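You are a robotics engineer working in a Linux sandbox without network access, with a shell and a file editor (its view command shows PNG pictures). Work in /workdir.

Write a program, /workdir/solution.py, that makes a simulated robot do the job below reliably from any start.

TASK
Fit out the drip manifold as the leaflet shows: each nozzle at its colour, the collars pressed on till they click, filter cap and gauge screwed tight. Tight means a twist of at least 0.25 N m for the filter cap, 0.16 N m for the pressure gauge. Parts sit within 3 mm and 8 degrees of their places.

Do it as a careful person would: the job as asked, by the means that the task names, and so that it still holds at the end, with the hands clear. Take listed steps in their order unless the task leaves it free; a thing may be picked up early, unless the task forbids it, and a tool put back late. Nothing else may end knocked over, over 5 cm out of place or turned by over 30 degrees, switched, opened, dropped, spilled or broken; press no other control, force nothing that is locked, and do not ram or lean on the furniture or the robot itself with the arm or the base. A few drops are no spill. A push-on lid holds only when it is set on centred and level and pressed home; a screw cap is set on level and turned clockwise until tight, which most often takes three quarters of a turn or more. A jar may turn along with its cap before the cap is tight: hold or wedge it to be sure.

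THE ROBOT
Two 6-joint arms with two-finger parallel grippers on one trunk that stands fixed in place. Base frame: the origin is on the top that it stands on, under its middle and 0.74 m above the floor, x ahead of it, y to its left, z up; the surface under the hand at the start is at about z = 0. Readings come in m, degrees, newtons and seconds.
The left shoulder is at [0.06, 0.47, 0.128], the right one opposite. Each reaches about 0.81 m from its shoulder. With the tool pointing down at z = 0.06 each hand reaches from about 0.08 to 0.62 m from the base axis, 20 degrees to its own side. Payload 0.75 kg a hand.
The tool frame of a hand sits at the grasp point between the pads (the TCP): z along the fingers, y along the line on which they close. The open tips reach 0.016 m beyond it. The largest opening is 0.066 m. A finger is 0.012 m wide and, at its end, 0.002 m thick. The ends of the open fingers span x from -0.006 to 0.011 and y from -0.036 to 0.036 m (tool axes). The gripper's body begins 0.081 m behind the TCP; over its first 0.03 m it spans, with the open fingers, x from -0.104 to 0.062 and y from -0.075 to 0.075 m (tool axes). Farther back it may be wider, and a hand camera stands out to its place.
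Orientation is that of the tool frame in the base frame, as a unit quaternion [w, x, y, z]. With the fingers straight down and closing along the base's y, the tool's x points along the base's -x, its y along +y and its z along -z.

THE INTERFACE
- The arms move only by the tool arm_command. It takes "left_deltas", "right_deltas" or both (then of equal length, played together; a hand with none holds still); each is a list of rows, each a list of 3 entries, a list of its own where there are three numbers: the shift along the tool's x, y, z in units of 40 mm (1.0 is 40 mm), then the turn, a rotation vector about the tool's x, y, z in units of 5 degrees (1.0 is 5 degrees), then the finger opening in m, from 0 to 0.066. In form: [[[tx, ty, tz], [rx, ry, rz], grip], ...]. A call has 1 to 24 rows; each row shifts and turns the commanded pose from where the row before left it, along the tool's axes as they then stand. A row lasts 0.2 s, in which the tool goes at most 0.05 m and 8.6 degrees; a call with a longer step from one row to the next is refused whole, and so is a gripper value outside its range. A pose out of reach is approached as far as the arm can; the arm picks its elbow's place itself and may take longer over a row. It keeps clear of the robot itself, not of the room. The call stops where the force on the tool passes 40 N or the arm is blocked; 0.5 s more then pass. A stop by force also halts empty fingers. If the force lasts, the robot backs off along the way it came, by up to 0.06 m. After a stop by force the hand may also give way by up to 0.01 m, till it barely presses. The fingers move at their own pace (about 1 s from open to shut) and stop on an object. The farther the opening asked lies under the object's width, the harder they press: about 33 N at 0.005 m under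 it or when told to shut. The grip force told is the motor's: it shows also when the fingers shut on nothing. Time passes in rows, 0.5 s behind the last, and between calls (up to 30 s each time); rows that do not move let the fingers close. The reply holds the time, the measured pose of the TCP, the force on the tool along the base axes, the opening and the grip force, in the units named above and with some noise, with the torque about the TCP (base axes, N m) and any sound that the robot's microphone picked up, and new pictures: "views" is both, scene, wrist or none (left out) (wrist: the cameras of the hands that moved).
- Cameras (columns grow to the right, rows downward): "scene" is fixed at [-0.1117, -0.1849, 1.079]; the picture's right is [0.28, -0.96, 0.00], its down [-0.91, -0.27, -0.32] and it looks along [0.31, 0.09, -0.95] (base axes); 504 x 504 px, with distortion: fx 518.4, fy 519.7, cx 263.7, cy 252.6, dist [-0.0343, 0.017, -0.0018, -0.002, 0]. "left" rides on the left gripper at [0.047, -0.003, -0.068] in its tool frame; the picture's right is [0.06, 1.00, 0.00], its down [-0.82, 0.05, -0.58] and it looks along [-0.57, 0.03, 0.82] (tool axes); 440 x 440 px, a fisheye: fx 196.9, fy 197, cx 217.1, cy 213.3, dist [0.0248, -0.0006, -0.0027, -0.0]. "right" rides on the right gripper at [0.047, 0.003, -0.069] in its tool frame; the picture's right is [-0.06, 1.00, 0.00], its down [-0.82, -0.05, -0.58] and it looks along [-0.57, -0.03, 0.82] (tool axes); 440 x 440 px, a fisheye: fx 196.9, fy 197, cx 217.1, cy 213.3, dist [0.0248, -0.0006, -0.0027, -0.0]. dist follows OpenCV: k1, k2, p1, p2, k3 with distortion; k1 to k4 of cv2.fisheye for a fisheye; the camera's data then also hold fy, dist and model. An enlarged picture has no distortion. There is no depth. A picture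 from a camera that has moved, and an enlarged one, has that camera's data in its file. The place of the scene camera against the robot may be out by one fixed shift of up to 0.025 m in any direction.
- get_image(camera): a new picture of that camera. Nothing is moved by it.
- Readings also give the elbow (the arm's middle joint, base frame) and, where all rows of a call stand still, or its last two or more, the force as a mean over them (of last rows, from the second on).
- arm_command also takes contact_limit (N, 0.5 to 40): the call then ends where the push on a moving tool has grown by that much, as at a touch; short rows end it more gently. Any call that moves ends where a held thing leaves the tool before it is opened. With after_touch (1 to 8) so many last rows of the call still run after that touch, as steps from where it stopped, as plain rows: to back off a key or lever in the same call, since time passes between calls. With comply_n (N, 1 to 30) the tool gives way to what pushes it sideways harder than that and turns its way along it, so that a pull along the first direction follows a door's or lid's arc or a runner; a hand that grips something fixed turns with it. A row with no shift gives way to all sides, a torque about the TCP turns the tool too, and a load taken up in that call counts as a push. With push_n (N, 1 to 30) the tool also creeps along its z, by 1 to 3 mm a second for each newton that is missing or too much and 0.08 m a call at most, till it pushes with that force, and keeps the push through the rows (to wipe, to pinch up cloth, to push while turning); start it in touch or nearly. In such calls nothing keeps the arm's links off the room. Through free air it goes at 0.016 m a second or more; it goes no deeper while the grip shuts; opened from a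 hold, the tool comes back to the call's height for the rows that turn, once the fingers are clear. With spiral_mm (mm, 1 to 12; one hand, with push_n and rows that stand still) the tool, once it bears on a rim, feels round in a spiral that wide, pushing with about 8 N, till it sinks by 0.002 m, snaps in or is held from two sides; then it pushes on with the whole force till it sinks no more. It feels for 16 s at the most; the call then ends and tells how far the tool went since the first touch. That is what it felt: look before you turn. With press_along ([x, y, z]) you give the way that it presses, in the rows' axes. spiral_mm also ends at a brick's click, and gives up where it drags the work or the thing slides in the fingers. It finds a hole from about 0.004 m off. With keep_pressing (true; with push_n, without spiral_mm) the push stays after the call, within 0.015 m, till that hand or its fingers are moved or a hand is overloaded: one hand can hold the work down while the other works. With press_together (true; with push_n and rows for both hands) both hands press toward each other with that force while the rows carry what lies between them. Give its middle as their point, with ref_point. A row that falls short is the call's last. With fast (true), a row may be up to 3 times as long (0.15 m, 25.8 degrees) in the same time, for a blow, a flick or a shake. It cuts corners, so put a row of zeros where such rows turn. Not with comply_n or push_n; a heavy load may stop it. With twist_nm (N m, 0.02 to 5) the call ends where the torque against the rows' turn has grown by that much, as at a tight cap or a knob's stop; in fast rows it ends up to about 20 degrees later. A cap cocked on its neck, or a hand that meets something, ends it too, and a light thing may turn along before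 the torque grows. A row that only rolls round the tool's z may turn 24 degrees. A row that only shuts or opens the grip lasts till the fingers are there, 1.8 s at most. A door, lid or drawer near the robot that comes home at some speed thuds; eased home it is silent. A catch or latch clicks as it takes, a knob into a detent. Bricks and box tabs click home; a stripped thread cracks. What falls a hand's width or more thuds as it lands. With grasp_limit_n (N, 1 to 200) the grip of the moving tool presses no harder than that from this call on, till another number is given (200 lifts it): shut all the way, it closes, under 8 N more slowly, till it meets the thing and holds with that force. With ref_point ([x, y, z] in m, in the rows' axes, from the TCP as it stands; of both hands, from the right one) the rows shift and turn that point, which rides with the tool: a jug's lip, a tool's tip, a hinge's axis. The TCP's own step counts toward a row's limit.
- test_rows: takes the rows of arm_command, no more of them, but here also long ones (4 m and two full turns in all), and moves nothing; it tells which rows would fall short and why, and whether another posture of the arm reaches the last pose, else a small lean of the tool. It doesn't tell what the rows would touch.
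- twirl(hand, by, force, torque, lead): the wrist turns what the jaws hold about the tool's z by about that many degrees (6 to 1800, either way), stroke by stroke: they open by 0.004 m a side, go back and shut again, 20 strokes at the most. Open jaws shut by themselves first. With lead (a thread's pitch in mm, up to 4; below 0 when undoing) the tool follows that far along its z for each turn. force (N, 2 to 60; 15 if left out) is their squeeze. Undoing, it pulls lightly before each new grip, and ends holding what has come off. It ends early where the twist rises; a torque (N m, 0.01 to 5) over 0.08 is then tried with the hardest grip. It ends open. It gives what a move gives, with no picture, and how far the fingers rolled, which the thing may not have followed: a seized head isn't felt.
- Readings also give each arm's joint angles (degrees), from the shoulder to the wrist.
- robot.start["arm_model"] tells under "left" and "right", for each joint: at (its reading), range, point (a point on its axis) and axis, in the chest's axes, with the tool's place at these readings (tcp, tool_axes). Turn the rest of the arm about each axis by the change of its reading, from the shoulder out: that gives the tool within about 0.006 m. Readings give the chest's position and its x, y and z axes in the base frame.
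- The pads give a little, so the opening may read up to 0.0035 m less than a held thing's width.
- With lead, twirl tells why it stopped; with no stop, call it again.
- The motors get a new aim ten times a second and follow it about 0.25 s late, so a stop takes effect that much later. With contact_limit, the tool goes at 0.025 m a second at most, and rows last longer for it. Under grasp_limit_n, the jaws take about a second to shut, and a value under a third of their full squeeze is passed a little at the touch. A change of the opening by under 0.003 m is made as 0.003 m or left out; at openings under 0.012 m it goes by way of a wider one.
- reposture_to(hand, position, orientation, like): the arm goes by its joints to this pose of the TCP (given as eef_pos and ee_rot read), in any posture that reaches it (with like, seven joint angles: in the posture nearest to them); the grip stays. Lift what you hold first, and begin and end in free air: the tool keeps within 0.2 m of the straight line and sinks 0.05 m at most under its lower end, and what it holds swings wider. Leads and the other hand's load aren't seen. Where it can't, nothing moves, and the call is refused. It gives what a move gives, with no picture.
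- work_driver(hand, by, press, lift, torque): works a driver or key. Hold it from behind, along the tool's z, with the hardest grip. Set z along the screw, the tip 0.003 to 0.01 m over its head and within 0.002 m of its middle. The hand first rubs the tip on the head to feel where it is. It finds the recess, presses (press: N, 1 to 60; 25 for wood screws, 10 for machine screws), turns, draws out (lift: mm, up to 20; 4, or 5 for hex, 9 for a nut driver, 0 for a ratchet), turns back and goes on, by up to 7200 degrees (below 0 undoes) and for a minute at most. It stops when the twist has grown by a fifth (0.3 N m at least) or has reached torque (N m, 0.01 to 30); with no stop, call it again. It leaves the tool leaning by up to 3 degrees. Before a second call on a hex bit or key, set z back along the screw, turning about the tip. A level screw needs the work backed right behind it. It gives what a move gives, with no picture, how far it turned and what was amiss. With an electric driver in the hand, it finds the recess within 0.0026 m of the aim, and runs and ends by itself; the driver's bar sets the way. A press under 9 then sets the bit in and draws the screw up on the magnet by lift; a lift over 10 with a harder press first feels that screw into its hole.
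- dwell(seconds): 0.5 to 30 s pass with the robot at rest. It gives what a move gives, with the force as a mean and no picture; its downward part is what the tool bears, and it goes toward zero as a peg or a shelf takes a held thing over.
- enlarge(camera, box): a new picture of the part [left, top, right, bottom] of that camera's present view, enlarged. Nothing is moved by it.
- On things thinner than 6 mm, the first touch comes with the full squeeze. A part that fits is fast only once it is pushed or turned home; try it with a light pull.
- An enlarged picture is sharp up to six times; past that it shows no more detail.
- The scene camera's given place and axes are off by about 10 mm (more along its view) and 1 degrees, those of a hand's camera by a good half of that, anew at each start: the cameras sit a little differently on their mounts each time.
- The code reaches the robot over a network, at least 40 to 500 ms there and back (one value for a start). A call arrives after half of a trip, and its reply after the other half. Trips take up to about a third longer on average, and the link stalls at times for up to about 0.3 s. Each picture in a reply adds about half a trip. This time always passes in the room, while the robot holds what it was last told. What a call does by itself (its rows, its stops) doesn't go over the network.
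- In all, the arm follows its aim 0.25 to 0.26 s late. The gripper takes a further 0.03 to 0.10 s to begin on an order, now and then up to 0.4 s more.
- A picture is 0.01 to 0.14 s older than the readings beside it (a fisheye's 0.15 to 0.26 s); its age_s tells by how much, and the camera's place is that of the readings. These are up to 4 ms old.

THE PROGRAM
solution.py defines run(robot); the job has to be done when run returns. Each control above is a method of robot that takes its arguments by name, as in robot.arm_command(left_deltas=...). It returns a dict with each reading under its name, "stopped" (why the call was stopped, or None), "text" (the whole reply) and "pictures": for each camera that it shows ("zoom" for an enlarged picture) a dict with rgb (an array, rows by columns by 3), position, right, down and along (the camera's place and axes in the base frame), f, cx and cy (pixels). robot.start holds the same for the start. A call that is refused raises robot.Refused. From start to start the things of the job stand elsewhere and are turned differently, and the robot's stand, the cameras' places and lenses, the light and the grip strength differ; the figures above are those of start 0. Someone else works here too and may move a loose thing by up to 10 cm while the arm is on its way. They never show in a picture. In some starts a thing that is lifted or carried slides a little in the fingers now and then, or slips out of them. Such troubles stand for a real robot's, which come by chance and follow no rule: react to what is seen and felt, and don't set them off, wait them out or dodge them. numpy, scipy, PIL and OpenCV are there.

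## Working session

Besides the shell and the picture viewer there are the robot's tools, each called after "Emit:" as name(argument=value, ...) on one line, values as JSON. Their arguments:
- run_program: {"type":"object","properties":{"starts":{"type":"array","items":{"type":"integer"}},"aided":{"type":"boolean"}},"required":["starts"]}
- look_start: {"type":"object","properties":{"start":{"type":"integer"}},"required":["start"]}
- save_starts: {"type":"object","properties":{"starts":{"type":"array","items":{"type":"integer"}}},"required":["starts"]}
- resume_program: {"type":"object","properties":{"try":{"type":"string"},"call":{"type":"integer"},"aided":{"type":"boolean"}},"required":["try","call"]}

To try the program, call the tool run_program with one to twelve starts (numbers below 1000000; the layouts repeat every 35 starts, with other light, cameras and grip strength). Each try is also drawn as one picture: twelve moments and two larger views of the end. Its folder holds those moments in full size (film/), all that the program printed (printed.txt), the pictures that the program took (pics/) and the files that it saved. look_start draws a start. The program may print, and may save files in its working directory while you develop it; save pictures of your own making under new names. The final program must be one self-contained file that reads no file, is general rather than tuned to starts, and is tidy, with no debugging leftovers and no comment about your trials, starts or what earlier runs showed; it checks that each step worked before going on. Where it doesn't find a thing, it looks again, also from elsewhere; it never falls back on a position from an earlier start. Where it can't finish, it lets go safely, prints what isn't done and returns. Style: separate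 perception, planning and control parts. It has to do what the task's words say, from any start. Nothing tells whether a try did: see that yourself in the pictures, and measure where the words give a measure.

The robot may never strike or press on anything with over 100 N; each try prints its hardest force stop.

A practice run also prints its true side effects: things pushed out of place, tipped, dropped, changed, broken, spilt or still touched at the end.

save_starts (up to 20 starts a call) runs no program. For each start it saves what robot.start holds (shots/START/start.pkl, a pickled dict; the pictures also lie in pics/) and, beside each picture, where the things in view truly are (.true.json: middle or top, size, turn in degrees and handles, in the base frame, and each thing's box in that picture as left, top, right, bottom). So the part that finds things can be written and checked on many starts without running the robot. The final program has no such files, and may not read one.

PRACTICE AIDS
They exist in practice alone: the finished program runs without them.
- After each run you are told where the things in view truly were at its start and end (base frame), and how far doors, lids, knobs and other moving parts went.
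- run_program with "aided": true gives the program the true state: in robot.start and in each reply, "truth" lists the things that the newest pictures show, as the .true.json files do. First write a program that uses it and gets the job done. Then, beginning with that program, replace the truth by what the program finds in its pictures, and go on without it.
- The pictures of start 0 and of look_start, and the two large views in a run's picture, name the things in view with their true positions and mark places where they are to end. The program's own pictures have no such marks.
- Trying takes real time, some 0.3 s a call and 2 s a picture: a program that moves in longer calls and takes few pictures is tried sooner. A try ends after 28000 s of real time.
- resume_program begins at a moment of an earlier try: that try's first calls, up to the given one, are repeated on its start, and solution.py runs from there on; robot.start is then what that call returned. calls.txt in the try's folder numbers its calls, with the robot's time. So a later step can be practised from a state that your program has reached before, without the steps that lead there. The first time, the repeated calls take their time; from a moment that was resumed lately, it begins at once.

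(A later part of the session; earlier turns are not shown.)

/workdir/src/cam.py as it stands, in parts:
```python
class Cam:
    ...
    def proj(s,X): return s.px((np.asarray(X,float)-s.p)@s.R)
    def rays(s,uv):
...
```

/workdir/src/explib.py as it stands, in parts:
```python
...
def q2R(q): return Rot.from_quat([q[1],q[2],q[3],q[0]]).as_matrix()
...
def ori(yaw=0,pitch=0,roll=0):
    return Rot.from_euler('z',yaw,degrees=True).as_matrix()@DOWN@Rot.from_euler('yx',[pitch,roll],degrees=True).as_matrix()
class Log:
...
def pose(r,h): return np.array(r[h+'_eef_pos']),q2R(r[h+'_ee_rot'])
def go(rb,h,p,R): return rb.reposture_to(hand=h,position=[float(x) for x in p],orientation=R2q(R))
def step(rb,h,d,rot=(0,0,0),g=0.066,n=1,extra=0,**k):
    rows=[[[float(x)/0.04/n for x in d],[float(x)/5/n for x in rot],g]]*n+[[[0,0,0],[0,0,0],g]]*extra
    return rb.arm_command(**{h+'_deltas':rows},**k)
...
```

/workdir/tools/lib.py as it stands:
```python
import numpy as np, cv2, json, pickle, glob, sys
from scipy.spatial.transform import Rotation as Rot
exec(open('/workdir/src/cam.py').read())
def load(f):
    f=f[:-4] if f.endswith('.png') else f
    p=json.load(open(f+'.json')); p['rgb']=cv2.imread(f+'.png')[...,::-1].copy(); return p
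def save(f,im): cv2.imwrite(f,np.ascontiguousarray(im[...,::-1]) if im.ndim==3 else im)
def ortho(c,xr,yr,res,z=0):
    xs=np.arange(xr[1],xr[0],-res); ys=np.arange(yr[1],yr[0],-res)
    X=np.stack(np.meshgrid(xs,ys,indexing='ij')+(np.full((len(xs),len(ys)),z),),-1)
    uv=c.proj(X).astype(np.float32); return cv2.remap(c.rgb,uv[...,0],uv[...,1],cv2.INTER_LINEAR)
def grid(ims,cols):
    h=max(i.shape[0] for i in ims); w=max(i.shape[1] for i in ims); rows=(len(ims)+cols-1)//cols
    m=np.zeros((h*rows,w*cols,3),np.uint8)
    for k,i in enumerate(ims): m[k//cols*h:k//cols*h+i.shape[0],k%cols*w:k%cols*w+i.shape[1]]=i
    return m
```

View /workdir/v/a.png

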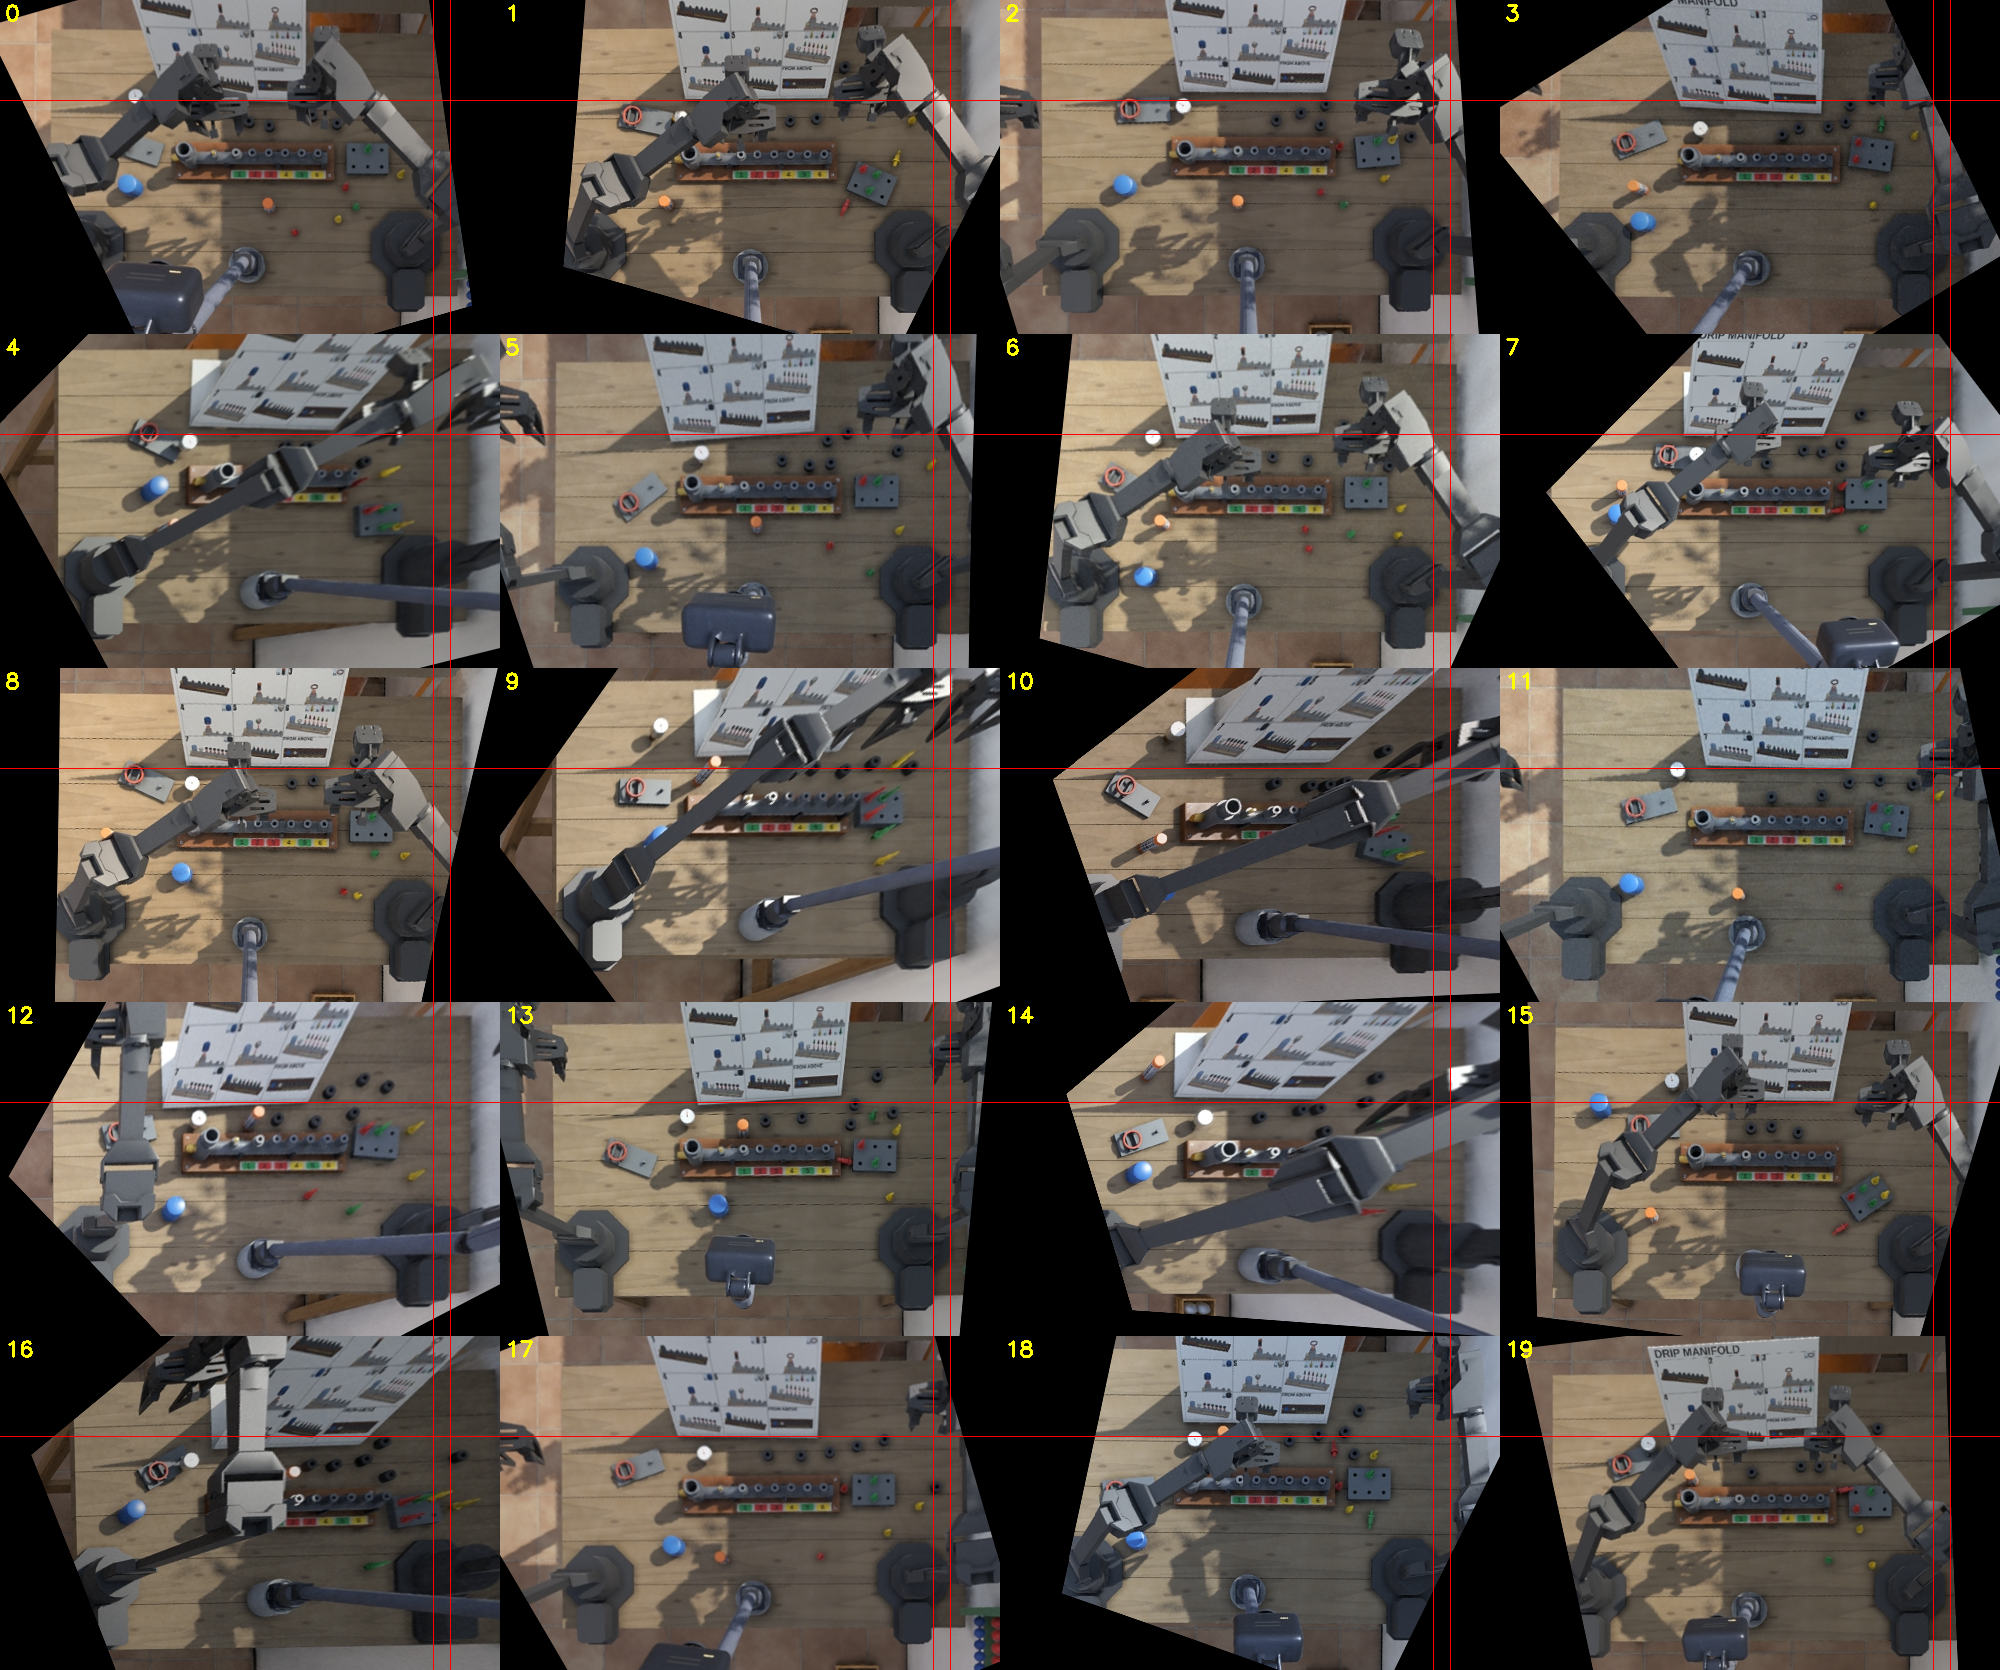

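```bash
cd /workdir; cat >> tools/lib.py <<'EOF'
def triang(obs):
    A=np.zeros((3,3)); b=np.zeros(3)
    for c,uv in obs:
        d=c.rays(np.array(uv,float)); M=np.eye(3)-np.outer(d,d); A+=M; b+=M@c.p
    X=np.linalg.solve(A,b); return X,[np.round(c.proj(X)-uv,1) for c,uv in obs]
EOF
python3 - <<'EOF'
import sys; sys.path.insert(0,'tools')
from lib import *
C={s:Cam(load(f'shots/{s}/pics/000_scene')) for s in range(20)}
f=lambda u,v:(254+(u%500)/2,v/2)
print(triang([(C[9],f(403,253)),(C[10],f(913,102)),(C[14],f(1440,45))]))
print(triang([(C[9],f(376,407)),(C[10],f(878,300)),(C[14],f(1394,243))]))
print(triang([(C[9],f(430,237)),(C[10],f(922,92)),(C[14],f(1447,37))]))
for s in range(20):
    st=pickle.load(open(f'shots/{s}/start.pkl','rb'))
    print(s,st['left_eef_pos'],st['right_eef_pos'],st['right_joint angles'],st['chest position'],st['arm_model']['right']['point'][0], [st['pictures']['left'][k] for k in ('f','cx','cy')], st['pictures']['left']['model'] if 'model' in st['pictures']['left'] else None,st['pictures']['left']['rgb'].shape)
ims=[cv2.resize(C[s].rgb[354:504,354:504],None,fx=3,fy=3) for s in (0,11,17,7)]
save('v/a.png',grid(ims,4))
EOF
```

```text
(array([-0.01318054, -0.55209732,  0.38437364]), [array([0.5, 1.1]), array([-0.9, -0.1]), array([ 0.3, -1.2])])
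(array([-0.01341775, -0.54522233,  0.1459824 ]), [array([-0.3,  2.2]), array([ 1.4, -1.8]), array([-1.4, -0.6])])
(array([-0.02156052, -0.62466438,  0.37956611]), [array([0.2, 2.8]), array([ 0.8, -1.1]), array([-1.2, -2.1])])
0 [0.287, 0.025, 0.2487] [0.2817, -0.2135, 0.2981] [49.2, -1.9, 0.0, 78.8, 0.0, 103.9, 48.9] [-0.0001, -0.0001, 0.128] [0.06, -0.47, -0.048] [196.9, 217.1, 213.3] fisheye (440, 440, 3)
1 [0.2877, 0.0252, 0.2491] [0.3413, -0.2401, 0.251] [39.3, 1.4, 0.0, 84.0, -0.1, 95.4, 39.3] [0.0001, 0.0001, 0.1279] [0.06, -0.47, -0.048] [196.9, 217.1, 213.3] fisheye (440, 440, 3)
2 [0.3004, 0.4698, 0.3123] [0.3164, -0.274, 0.3145] [37.5, -4.3, 0.0, 78.3, -0.1, 106.7, 37.3] [-0.0001, 0.0001, 0.1278] [0.06, -0.47, -0.048] [196.9, 217.1, 213.3] fisheye (440, 440, 3)
3 [0.3968, 0.4702, 0.2781] [0.3746, -0.3784, 0.2835] [16.2, -4.5, 0.0, 84.7, 0.2, 100.8, 16.1] [-0.0, -0.0001, 0.128] [0.06, -0.47, -0.048] [196.9, 217.1, 213.3] fisheye (440, 440, 3)
4 [0.2858, 0.0417, 0.2759] [0.3312, -0.2535, 0.2514] [38.6, -1.7, 0.0, 87.7, 0.1, 94.8, 38.3] [-0.0, 0.0, 0.1281] [0.06, -0.47, -0.048] [196.9, 217.1, 213.3] fisheye (440, 440, 3)
5 [0.3006, 0.4703, 0.3193] [0.3039, -0.2867, 0.3245] [36.9, -7.2, 0.0, 79.5, 0.1, 108.4, 36.7] [-0.0, 0.0001, 0.1281] [0.06, -0.47, -0.048] [196.9, 217.1, 213.3] fisheye (440, 440, 3)
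6 [0.2866, 0.0332, 0.2491] [0.3243, -0.264, 0.251] [38.0, -3.9, 0.0, 90.2, -0.1, 94.5, 37.8] [-0.0001, -0.0001, 0.1281] [0.06, -0.47, -0.048] [196.9, 217.1, 213.3] fisheye (440, 440, 3)
7 [0.3432, 0.0811, 0.2495] [0.2703, -0.2286, 0.3146] [49.0, -4.7, 0.0, 78.7, -0.1, 106.8, 48.8] [0.0001, 0.0, 0.128] [0.06, -0.47, -0.048] [196.9, 217.1, 213.3] fisheye (440, 440, 3)
8 [0.2871, 0.026, 0.2489] [0.2782, -0.218, 0.3203] [49.1, -1.8, 0.0, 74.4, 0.0, 108.2, 49.1] [-0.0, -0.0, 0.1282] [0.06, -0.47, -0.048] [196.9, 217.1, 213.3] fisheye (440, 440, 3)
9 [0.2877, 0.0228, 0.249] [0.2981, -0.1893, 0.2505] [49.8, 2.5, 0.0, 82.8, -0.1, 95.7, 49.4] [-0.0001, 0.0001, 0.1279] [0.06, -0.47, -0.048] [196.9, 217.1, 213.3] fisheye (440, 440, 3)
10 [0.2881, 0.0166, 0.2489] [0.3942, -0.3572, 0.2509] [18.7, -0.6, 0.0, 86.4, -0.1, 95.0, 18.6] [0.0001, 0.0, 0.1281] [0.06, -0.47, -0.048] [196.9, 217.1, 213.3] fisheye (440, 440, 3)
11 [0.3008, 0.4695, 0.3251] [0.2869, -0.4122, 0.3629] [14.2, -17.5, 0.0, 81.7, 0.2, 116.4, 14.2] [-0.0, 0.0001, 0.1279] [0.06, -0.47, -0.048] [196.9, 217.1, 213.3] fisheye (440, 440, 3)
12 [0.3003, 0.4705, 0.3229] [0.3373, -0.3664, 0.3268] [20.5, -8.7, 0.0, 80.6, 0.0, 108.8, 20.2] [0.0001, -0.0, 0.128] [0.06, -0.47, -0.048] [196.9, 217.1, 213.3] fisheye (440, 440, 3)
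13 [0.397, 0.4694, 0.2868] [0.3792, -0.4672, 0.293] [0.6, -5.9, 0.0, 84.4, 0.0, 102.4, 0.5] [0.0001, 0.0001, 0.1281] [0.06, -0.47, -0.048] [196.9, 217.1, 213.3] fisheye (440, 440, 3)
14 [0.2874, 0.0208, 0.2489] [0.2962, -0.1922, 0.2746] [49.6, 2.2, 0.0, 78.5, 0.1, 100.0, 49.3] [0.0001, -0.0001, 0.128] [0.06, -0.47, -0.048] [196.9, 217.1, 213.3] fisheye (440, 440, 3)
15 [0.3464, 0.0673, 0.2485] [0.3039, -0.2861, 0.2969] [36.9, -8.4, 0.0, 86.3, 0.2, 102.9, 36.7] [0.0001, -0.0, 0.1278] [0.06, -0.47, -0.048] [196.9, 217.1, 213.3] fisheye (440, 440, 3)
16 [0.3961, 0.4699, 0.2448] [0.328, -0.4558, 0.2516] [3.0, -16.5, 0.0, 102.9, 0.1, 94.4, 2.9] [0.0001, -0.0, 0.128] [0.06, -0.47, -0.048] [196.9, 217.1, 213.3] fisheye (440, 440, 3)
17 [0.3005, 0.4696, 0.314] [0.3636, -0.4222, 0.3181] [9.0, -7.0, 0.0, 80.6, -0.1, 107.2, 9.0] [-0.0, 0.0, 0.1279] [0.06, -0.47, -0.048] [196.9, 217.1, 213.3] fisheye (440, 440, 3)
18 [0.2869, 0.0255, 0.2486] [0.4205, -0.4193, 0.251] [7.9, 1.6, 0.0, 83.8, 0.2, 95.4, 7.7] [0.0, 0.0, 0.1281] [0.06, -0.47, -0.048] [196.9, 217.1, 213.3] fisheye (440, 440, 3)
19 [0.3484, 0.0562, 0.2485] [0.3499, -0.2279, 0.2504] [39.8, 4.4, 0.0, 80.4, 0.1, 96.2, 39.6] [-0.0001, 0.0001, 0.1279] [0.06, -0.47, -0.048] [196.9, 217.1, 213.3] fisheye (440, 440, 3)
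```

View /workdir/v/a.png

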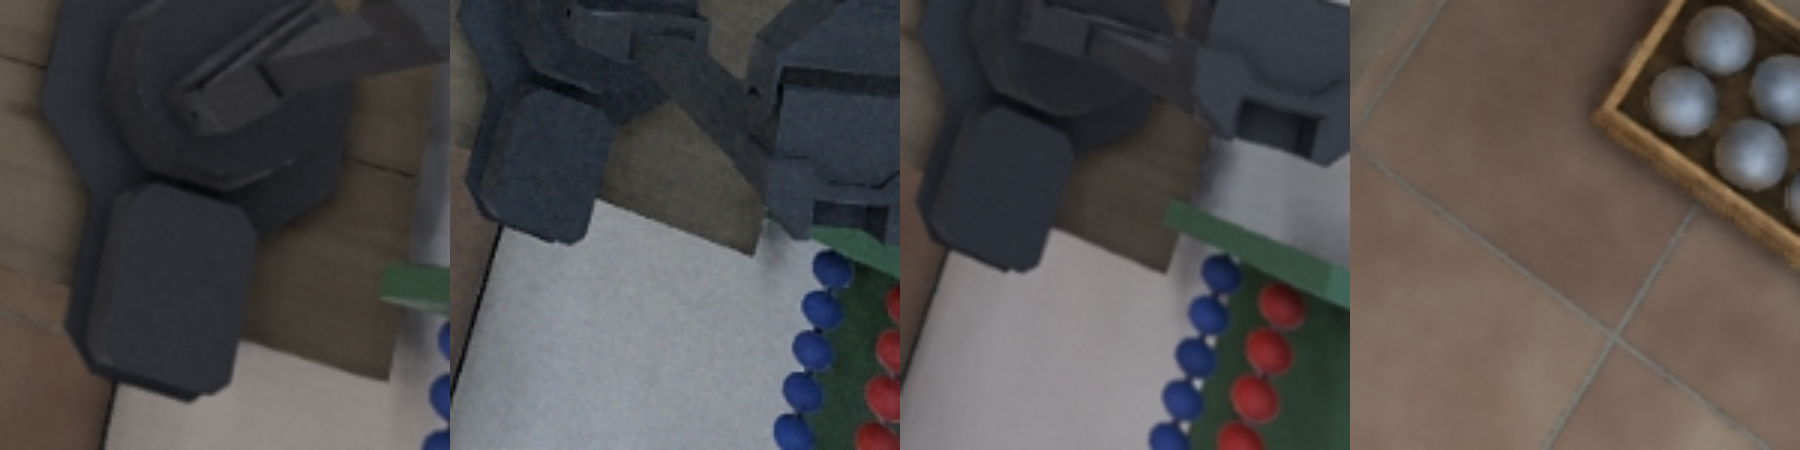

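```bash
cd /workdir
python3 - <<'EOF'
import sys; sys.path.insert(0,'tools')
from lib import *
exec(open('src/explib.py').read())
from scipy.optimize import least_squares
np.set_printoptions(precision=4,suppress=True,linewidth=200)
def Rz(a): c,s=np.cos(a),np.sin(a); return np.array([[c,-s,0],[s,c,0],[0,0,1]])
def Ry(a): c,s=np.cos(a),np.sin(a); return np.array([[c,0,s],[0,1,0],[-s,0,c]])
def Rx(a): c,s=np.cos(a),np.sin(a); return np.array([[1,0,0],[0,c,-s],[0,s,c]])
def fk(q,h,P):
    q=np.radians(q); sg=1 if h=='right' else -1
    p=np.array([0.06,-0.47*sg,P[0]]); R=Rz(sg*q[0])@Ry(q[1]); p=p+R@[P[1],0,P[2]]
    R=R@Ry(q[3]-np.pi/2); p=p+R@[P[3],0,0]; R=R@Rx(sg*q[4])@Ry(q[5]); R=R@Rx(sg*q[6]); p=p+R@[P[4],0,0]
    return p,R@np.array([[0,0,1],[0,1,0],[-1,0,0]])
L=pickle.load(open('runs/005_start0/log.pkl','rb'))
D=[(h,d) for n,k,d in L if 'left_eef_pos' in d for h in('left','right')]
def res(P): return np.concatenate([fk(d[h+'_joint angles'],h,P)[0]-d[h+'_eef_pos'] for h,d in D])
r=least_squares(res,[.128,.06,.3,.3,.2]); print(r.x,np.std(r.fun),np.abs(r.fun).max())
print(max(Rot.from_matrix(fk(d[h+'_joint angles'],h,r.x)[1].T@q2R(d[h+'_ee_rot'])).magnitude() for h,d in D)*57.3)
for h in ('left','right'):
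  T=[]
  for s in range(20):
    st=pickle.load(open(f'shots/{s}/start.pkl','rb')); p,R=pose(st,h); c=Cam(st['pictures'][h]); T.append(np.r_[R.T@(c.p-p),(R.T@c.R).T.ravel()])
  print(np.mean(T,0),np.std(T,0))
P=r.x
def ik(p,R,h,q0):
    def f(x):
        q=np.insert(x,2,0); a,b=fk(q,h,P); return np.r_[a-p,0.2*Rot.from_matrix(b@R.T).as_rotvec()]
    return np.insert(least_squares(f,np.delete(q0,2)).x,2,0)
L=pickle.load(open('runs/004_start0/log.pkl','rb'))
pc=np.array([0.33,-0.10,0.12]); Rc=ori()
for i,(n,k,d) in enumerate(L):
    if n=='arm_command':
        pc=pc+Rc@np.array(k['right_deltas'][0][0])*0.04
        qm=ik(*pose(d,'right'),'right',d['right_joint angles']); qc=ik(pc,Rc,'right',qm)
        if i==7: q0=qc
        if i<72: print(np.round(np.delete(qc-q0,[2,4]),2),np.round(np.delete(qc-qm,[2,4]),2),d['right_wrist_force'])
EOF
```

```text
[0.128  0.0596 0.3001 0.2999 0.1998] 0.00024060132758818638 0.0007025592870336522
0.22412828617886307
[ 0.0472 -0.0028 -0.0694  0.0601  0.9982  0.0001 -0.8168  0.0493 -0.5748 -0.5738  0.0345  0.8183] [0.0003 0.0003 0.0002 0.0012 0.0001 0.0013 0.0005 0.0015 0.0007 0.0007 0.001  0.0005]
[ 0.0472  0.0026 -0.0678 -0.06    0.9982 -0.     -0.8168 -0.0491 -0.5748 -0.5737 -0.0345  0.8183] [0.0009 0.0006 0.0003 0.0012 0.0001 0.0014 0.0005 0.0015 0.0007 0.0007 0.0011 0.0005]
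[0. 0. 0. 0. 0.] [-0.02 -0.35 -0.12 -0.29  0.18] [0.3, 0.2, 0.7]
[ 0.1  -0.11  0.18 -0.06  0.1 ] [ 0.08 -0.47  0.03 -0.32  0.28] [-0.4, -0.6, 0.6]
[ 0.2  -0.23  0.36 -0.13  0.2 ] [ 0.15 -0.63  0.24 -0.46  0.22] [0.8, 0.5, 1.7]
[ 0.3  -0.34  0.53 -0.19  0.3 ] [ 0.18 -0.79  0.15 -0.37  0.26] [1.1, 1.9, 1.6]
[ 0.41 -0.46  0.71 -0.26  0.41] [ 0.13 -0.84  0.17 -0.34  0.21] [1.3, 1.9, 0.5]
[ 0.61 -0.68  1.06 -0.38  0.61] [ 0.21 -1.16  0.39 -0.56  0.3 ] [1.5, 2.2, 1.2]
[ 0.82 -0.9   1.41 -0.5   0.82] [ 0.19 -1.36  0.26 -0.55  0.29] [2.2, 2.5, 1.1]
[ 0.71 -0.79  1.23 -0.44  0.71] [ 0.03 -1.23  0.07 -0.48  0.13] [0.0, 0.5, -0.5]
[ 0.61 -0.68  1.06 -0.38  0.61] [-0.07 -1.12 -0.1  -0.44  0.03] [0.1, 0.4, -0.1]
[ 0.51 -0.57  0.89 -0.32  0.51] [-0.17 -0.98 -0.28 -0.32 -0.09] [-0.6, -0.9, -2.2]
[ 0.41 -0.46  0.71 -0.26  0.41] [-0.2  -0.82 -0.52 -0.16 -0.11] [-1.6, -1.3, -0.7]
[ 0.2  -0.23  0.36 -0.13  0.2 ] [-0.18 -0.63 -0.63 -0.07 -0.09] [-2.4, -2.0, -0.5]
[ 0. -0.  0. -0.  0.] [-0.26 -0.41 -0.85  0.09 -0.18] [-2.3, -2.3, 0.2]
[-0.2   0.23 -0.36  0.13 -0.2 ] [-0.25 -0.33 -0.78  0.1  -0.29] [-1.8, -3.0, -1.8]
[-0.4   0.46 -0.72  0.26 -0.4 ] [-0.17 -0.55 -0.51 -0.02 -0.08] [-2.4, -3.3, -1.0]
[ 0. -0.  0. -0.  0.] [ 0.22 -1.03  0.24 -0.29  0.32] [1.2, 1.5, 0.5]
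[ 0. -0.  0. -0.  0.] [ 0.22 -1.01  0.17 -0.24  0.31] [0.7, 0.4, 0.9]
[ 0.07  0.16 -0.25  0.09  0.07] [ 0.15 -0.8  -0.14 -0.14  0.24] [0.1, -0.4, 0.5]
[ 0.15  0.32 -0.49  0.18  0.15] [ 0.19 -0.64 -0.41 -0.03  0.29] [-0.6, -0.6, -0.3]
[ 0.22  0.47 -0.74  0.27  0.22] [ 0.15 -0.49 -0.64  0.05  0.25] [-1.3, -2.2, -1.1]
[ 0.29  0.63 -0.99  0.36  0.29] [ 0.19 -0.41 -0.76  0.1   0.28] [-2.2, -3.5, -0.8]
[ 0.44  0.95 -1.49  0.54  0.44] [ 0.2  -0.45 -0.71  0.14  0.28] [-2.1, -2.0, -1.5]
[ 0.58  1.27 -2.    0.73  0.58] [ 0.2  -0.34 -0.84  0.17  0.28] [-1.5, -3.7, -1.2]
[ 0.51  1.11 -1.75  0.64  0.51] [ 0.11 -0.53 -0.52  0.04  0.19] [-1.8, -3.5, -1.2]
[ 0.44  0.95 -1.49  0.54  0.44] [ 0.04 -0.71 -0.23 -0.07  0.12] [0.6, 1.6, 0.6]
[ 0.37  0.79 -1.24  0.45  0.37] [-0.03 -0.85 -0.03 -0.13  0.05] [0.5, 0.3, 1.1]
[ 0.29  0.63 -0.99  0.36  0.29] [-0.06 -1.04  0.26 -0.29  0.04] [1.0, 1.0, 0.7]
[ 0.15  0.32 -0.49  0.18  0.15] [-0.15 -1.36  0.22 -0.41 -0.03] [1.8, 3.1, 0.4]
[-0. -0.  0. -0. -0.] [-0.1  -1.67  0.34 -0.48 -0.11] [2.7, 3.6, -0.3]
[-0.15 -0.31  0.49 -0.18 -0.15] [-0.19 -1.87  0.05 -0.34 -0.22] [2.7, 2.9, -0.4]
[-0.3  -0.62  0.98 -0.35 -0.3 ] [-0.23 -2.    0.32 -0.48 -0.26] [3.0, 3.8, 0.1]
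[ 0. -0.  0. -0.  0.] [ 0.08 -1.35 -0.66 -0.14  0.04] [0.1, -0.2, -0.1]
[ 0. -0.  0. -0.  0.] [ 0.07 -1.35 -0.6  -0.2   0.03] [0.8, 0.2, -1.2]
```

```bash
cd /workdir
cat src/explib.py src/cam.py > solution.py; cat >> solution.py <<'EOF'
def run(robot):
    rb=Log(robot); rng=np.random.default_rng(1)
    try:
        go(rb,'left',[0.36,0.42,0.25],ori()); go(rb,'right',[0.36,-0.40,0.25],ori())
        for h,sg in (('left',1),('right',-1)):
            for g in (0.066,0.04,0.02,0.0,0.066):
                step(rb,h,[0,0,0],g=g); rb.dwell(seconds=0.5); rb.enlarge(camera=h,box=[117,130,317,330])
            for i in range(22):
                y=sg*rng.uniform(-0.08,0.28); x=rng.uniform(0.24,0.37); z=rng.uniform(0.135,0.22)
                if h=='left' and y>0.08: z=max(z,0.16)
                if h=='right': y=max(y,-0.24)
                yaw=-sg*rng.uniform(-40,120); pitch=rng.uniform(-30,25)*(i>5); roll=rng.uniform(-20,20)*(i>10)
                try: go(rb,h,[x,y,z],ori(yaw,pitch,roll))
                except rb.Refused: continue
                rb.dwell(seconds=1.0); rb.get_image(camera=h); rb.enlarge(camera=h,box=[97,10,337,250])
            go(rb,h,[0.36,0.42*sg,0.25],ori())
        rb.get_image(camera='scene')
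        print([d['stopped'] for n,k,d in rb.log if d.get('stopped')])
    finally: rb.save()
EOF
python3 - <<'EOF'
import sys; sys.path.insert(0,'tools')
from lib import *
out=[]
for z in (0.012,0.058):
    a=ortho(Cam(load('runs/003_start0/pics/011_zoom')),(0.24,0.40),(-0.27,0.25),0.0003,z); b=ortho(Cam(load('runs/003_start0/pics/012_zoom')),(0.24,0.40),(-0.27,0.25),0.0003,z)
    im=np.where(a.sum(-1,keepdims=True)>0,a,b).copy(); im=np.clip(im*1.5,0,255).astype(np.uint8)
    for y in np.arange(-0.26,0.25,0.02): u=int(round((0.25-y)/.0003)); cv2.line(im,(u,0),(u,12),(255,255,0),1); cv2.putText(im,f'{y*1000:.0f}',(u-12,26),0,0.4,(255,255,0))
    for x in np.arange(0.25,0.40,0.01): v=int(round((0.40-x)/.0003)); cv2.line(im,(0,v),(12,v),(255,255,0),1); cv2.putText(im,f'{x*1000:.0f}',(14,v+4),0,0.4,(255,255,0))
    out.append(im)
save('v/a.png',np.vstack(out))
EOF
```

```text
(no output)
```

Emit:
run_program(starts=[0,2,5], aided=true)

```text
start 0: the program ran to its end; ended at 174 s after 190 calls; force stops 0; side effects: none; picture: runs/006_start0/film.png
truly, at the start (base frame, m): green nozzle middle [0.174, -0.32, 0.026], turned 46.0 degrees; red nozzle middle [0.098, -0.138, 0.026], turned 61.0 degrees; red nozzle middle [0.233, -0.289, 0.026], turned 84.0 degrees; yellow nozzle middle [0.137, -0.267, 0.026], turned -59.0 degrees; green nozzle middle [0.345, -0.355, 0.029], turned -90.0 degrees; yellow nozzle middle [0.271, -0.454, 0.026], turned 20.0 degrees; filter screen middle [0.172, -0.063, 0.031], turned -101.0 degrees; sealing ring middle [0.363, 0.366, 0.019], turned -108.0 degrees; lock collar middle [0.43, -0.002, 0.008], turned 76.0 degrees; lock collar middle [0.418, -0.062, 0.008], turned -120.0 degrees; lock collar middle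 [0.45, -0.191, 0.008], turned -122.0 degrees; lock collar middle [0.425, -0.264, 0.008], turned -10.0 degrees; lock collar middle [0.484, -0.324, 0.008], turned -173.0 degrees; lock collar middle [0.409, -0.467, 0.008], turned 35.0 degrees; filter cap middle [0.231, 0.342, 0.024], turned 180.0 degrees; pressure gauge middle [0.49, 0.323, 0.017], turned 148.0 degrees
truly, at the end (base frame, m): green nozzle middle [0.174, -0.32, 0.026], turned 46.0 degrees; red nozzle middle [0.098, -0.138, 0.026], turned 61.0 degrees; red nozzle middle [0.233, -0.289, 0.026], turned 84.0 degrees; yellow nozzle middle [0.137, -0.267, 0.026], turned -59.0 degrees; green nozzle middle [0.345, -0.355, 0.029], turned -90.0 degrees; yellow nozzle middle [0.271, -0.454, 0.026], turned 20.0 degrees; filter screen middle [0.172, -0.063, 0.031], turned -101.0 degrees; sealing ring middle [0.363, 0.366, 0.019], turned -108.0 degrees; lock collar middle [0.43, -0.002, 0.008], turned 76.0 degrees; lock collar middle [0.418, -0.062, 0.008], turned -120.0 degrees; lock collar middle [0.45, -0.191, 0.008], turned -122.0 degrees; lock collar middle [0.425, -0.264, 0.008], turned -10.0 degrees; lock collar middle [0.484, -0.324, 0.008], turned -173.0 degrees; lock collar middle [0.409, -0.467, 0.008], turned 35.0 degrees; filter cap middle [0.231, 0.342, 0.024], turned 180.0 degrees; pressure gauge middle [0.49, 0.323, 0.017], turned 148.0 degrees
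[]

start 2: the program ran to its end; ended at 157 s after 190 calls; force stops 0; side effects: none; picture: runs/006_start2/film.png
truly, at the start (base frame, m): green nozzle middle [0.171, -0.278, 0.026], turned -87.0 degrees; red nozzle middle [0.207, -0.213, 0.026], turned -108.0 degrees; red nozzle middle [0.338, -0.266, 0.026], turned 66.0 degrees; yellow nozzle middle [0.246, -0.393, 0.026], turned 50.0 degrees; green nozzle middle [0.352, -0.374, 0.029], turned -85.0 degrees; yellow nozzle middle [0.356, -0.416, 0.029], turned -85.0 degrees; filter screen middle [0.176, 0.025, 0.031], turned -156.0 degrees; sealing ring middle [0.443, 0.33, 0.019], turned -88.0 degrees; lock collar middle [0.414, -0.085, 0.008], turned -179.0 degrees; lock collar middle [0.435, -0.156, 0.008], turned 170.0 degrees; lock collar middle [0.402, -0.213, 0.008], turned -32.0 degrees; lock collar middle [0.46, -0.228, 0.008], turned 119.0 degrees; lock collar middle [0.501, -0.34, 0.008], turned 97.0 degrees; lock collar middle [0.368, -0.474, 0.008], turned 87.0 degrees; filter cap middle [0.223, 0.344, 0.024], turned 173.0 degrees; pressure gauge middle [0.446, 0.178, 0.017], turned -171.0 degrees
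truly, at the end (base frame, m): green nozzle middle [0.171, -0.278, 0.026], turned -87.0 degrees; red nozzle middle [0.207, -0.213, 0.026], turned -108.0 degrees; red nozzle middle [0.338, -0.266, 0.026], turned 66.0 degrees; yellow nozzle middle [0.246, -0.393, 0.026], turned 50.0 degrees; green nozzle middle [0.352, -0.374, 0.029], turned -85.0 degrees; yellow nozzle middle [0.356, -0.416, 0.029], turned -85.0 degrees; filter screen middle [0.176, 0.025, 0.031], turned -156.0 degrees; sealing ring middle [0.443, 0.33, 0.019], turned -88.0 degrees; lock collar middle [0.414, -0.085, 0.008], turned -179.0 degrees; lock collar middle [0.435, -0.156, 0.008], turned 170.0 degrees; lock collar middle [0.402, -0.213, 0.008], turned -32.0 degrees; lock collar middle [0.46, -0.228, 0.008], turned 119.0 degrees; lock collar middle [0.501, -0.34, 0.008], turned 97.0 degrees; lock collar middle [0.368, -0.474, 0.008], turned 87.0 degrees; filter cap middle [0.223, 0.344, 0.024], turned 173.0 degrees; pressure gauge middle [0.446, 0.178, 0.017], turned -171.0 degrees
[]

start 5: the program ran to its end; ended at 211 s after 190 calls; force stops 0; side effects: none; picture: runs/006_start5/film.png
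truly, at the start (base frame, m): green nozzle middle [0.084, -0.336, 0.026], turned 5.0 degrees; red nozzle middle [0.161, -0.22, 0.026], turned 39.0 degrees; red nozzle middle [0.345, -0.313, 0.029], turned -90.0 degrees; yellow nozzle middle [0.205, -0.419, 0.026], turned 17.0 degrees; green nozzle middle [0.345, -0.355, 0.029], turned -90.0 degrees; yellow nozzle middle [0.393, -0.51, 0.026], turned 144.0 degrees; filter screen middle [0.216, -0.008, 0.031], turned -16.0 degrees; sealing ring middle [0.286, 0.362, 0.019], turned -52.0 degrees; lock collar middle [0.411, -0.081, 0.008], turned -148.0 degrees; lock collar middle [0.397, -0.161, 0.008], turned 106.0 degrees; lock collar middle [0.403, -0.222, 0.008], turned 76.0 degrees; lock collar middle [0.492, -0.272, 0.008], turned -55.0 degrees; lock collar middle [0.47, -0.214, 0.008], turned -98.0 degrees; lock collar middle [0.439, -0.417, 0.008], turned -87.0 degrees; filter cap middle [0.122, 0.309, 0.024], turned -120.0 degrees; pressure gauge middle [0.422, 0.15, 0.017], turned 168.0 degrees
truly, at the end (base frame, m): green nozzle middle [0.084, -0.336, 0.026], turned 5.0 degrees; red nozzle middle [0.161, -0.22, 0.026], turned 39.0 degrees; red nozzle middle [0.345, -0.313, 0.029], turned -90.0 degrees; yellow nozzle middle [0.205, -0.419, 0.026], turned 17.0 degrees; green nozzle middle [0.345, -0.355, 0.029], turned -90.0 degrees; yellow nozzle middle [0.393, -0.51, 0.026], turned 144.0 degrees; filter screen middle [0.216, -0.008, 0.031], turned -16.0 degrees; sealing ring middle [0.286, 0.362, 0.019], turned -52.0 degrees; lock collar middle [0.411, -0.081, 0.008], turned -148.0 degrees; lock collar middle [0.397, -0.161, 0.008], turned 106.0 degrees; lock collar middle [0.403, -0.222, 0.008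], turned 76.0 degrees; lock collar middle [0.492, -0.272, 0.008], turned -55.0 degrees; lock collar middle [0.47, -0.214, 0.008], turned -98.0 degrees; lock collar middle [0.439, -0.417, 0.008], turned -87.0 degrees; filter cap middle [0.122, 0.309, 0.024], turned -120.0 degrees; pressure gauge middle [0.422, 0.15, 0.017], turned 168.0 degrees
[]
```

View /workdir/v/a.png

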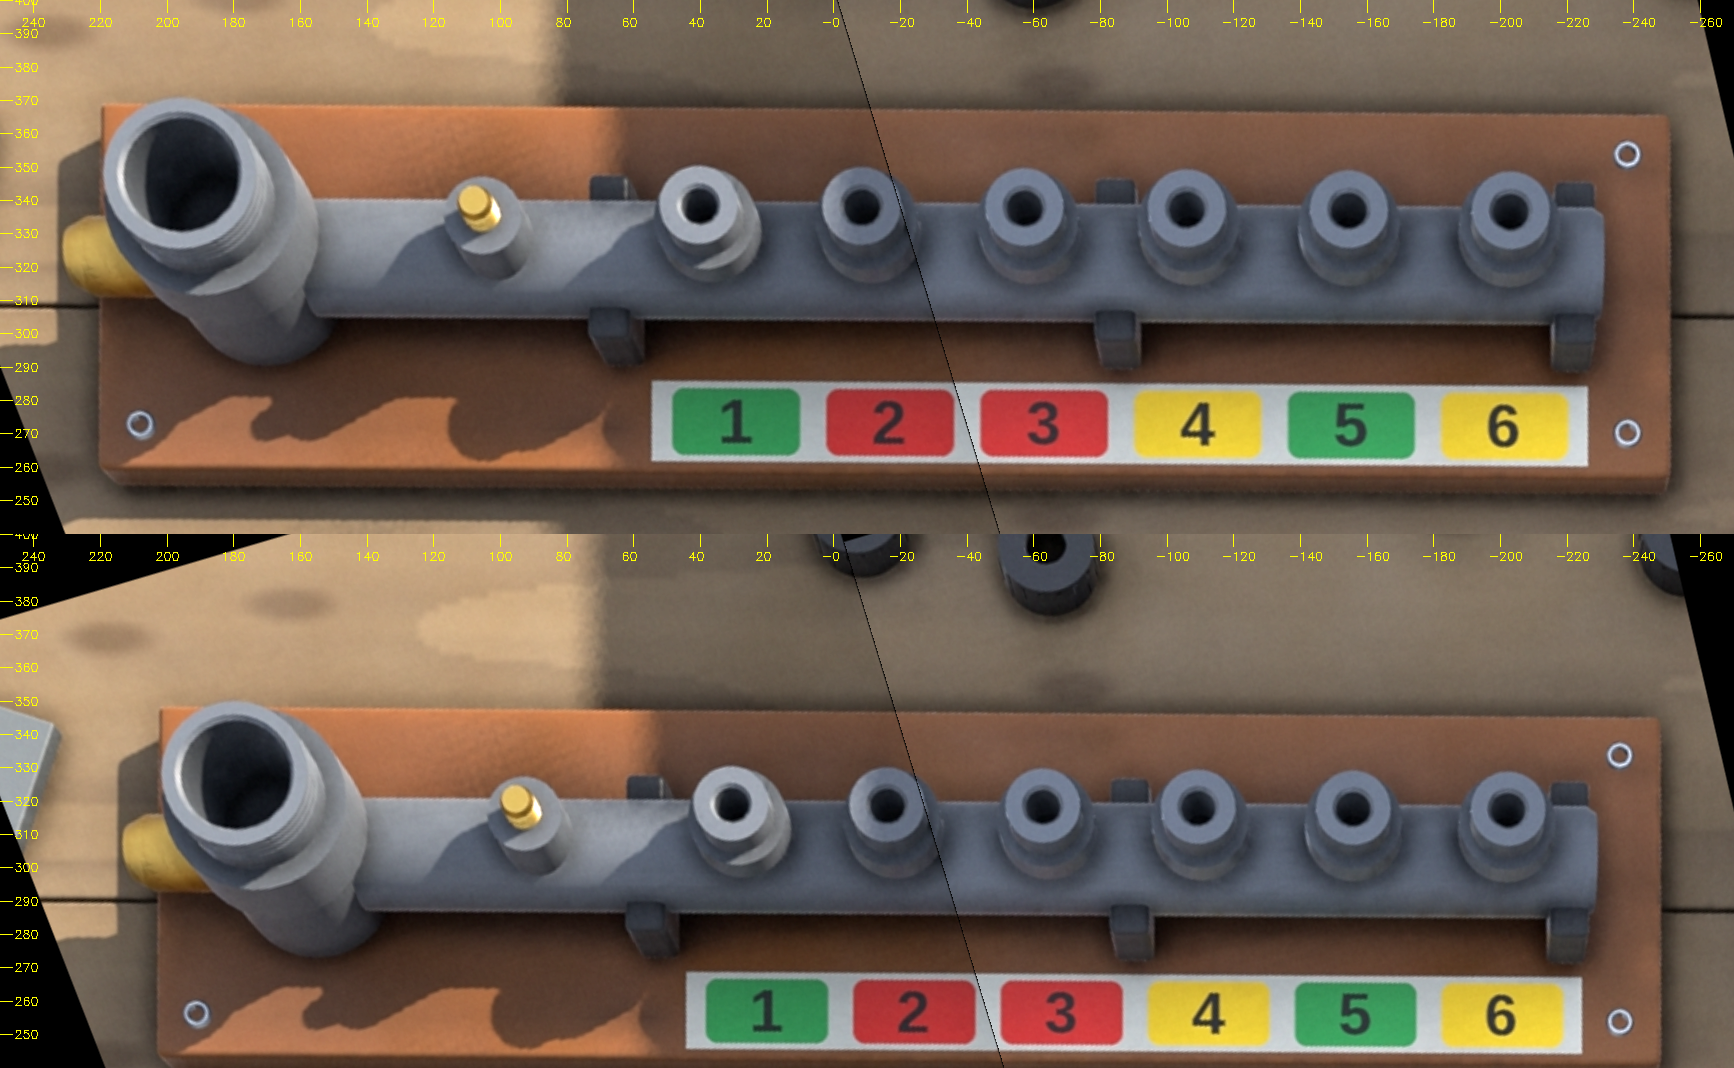

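```bash
ls /workdir/runs
```

```text
002_start1
003_start0
004_start0
005_start0
006_start0
006_start2
006_start5
```

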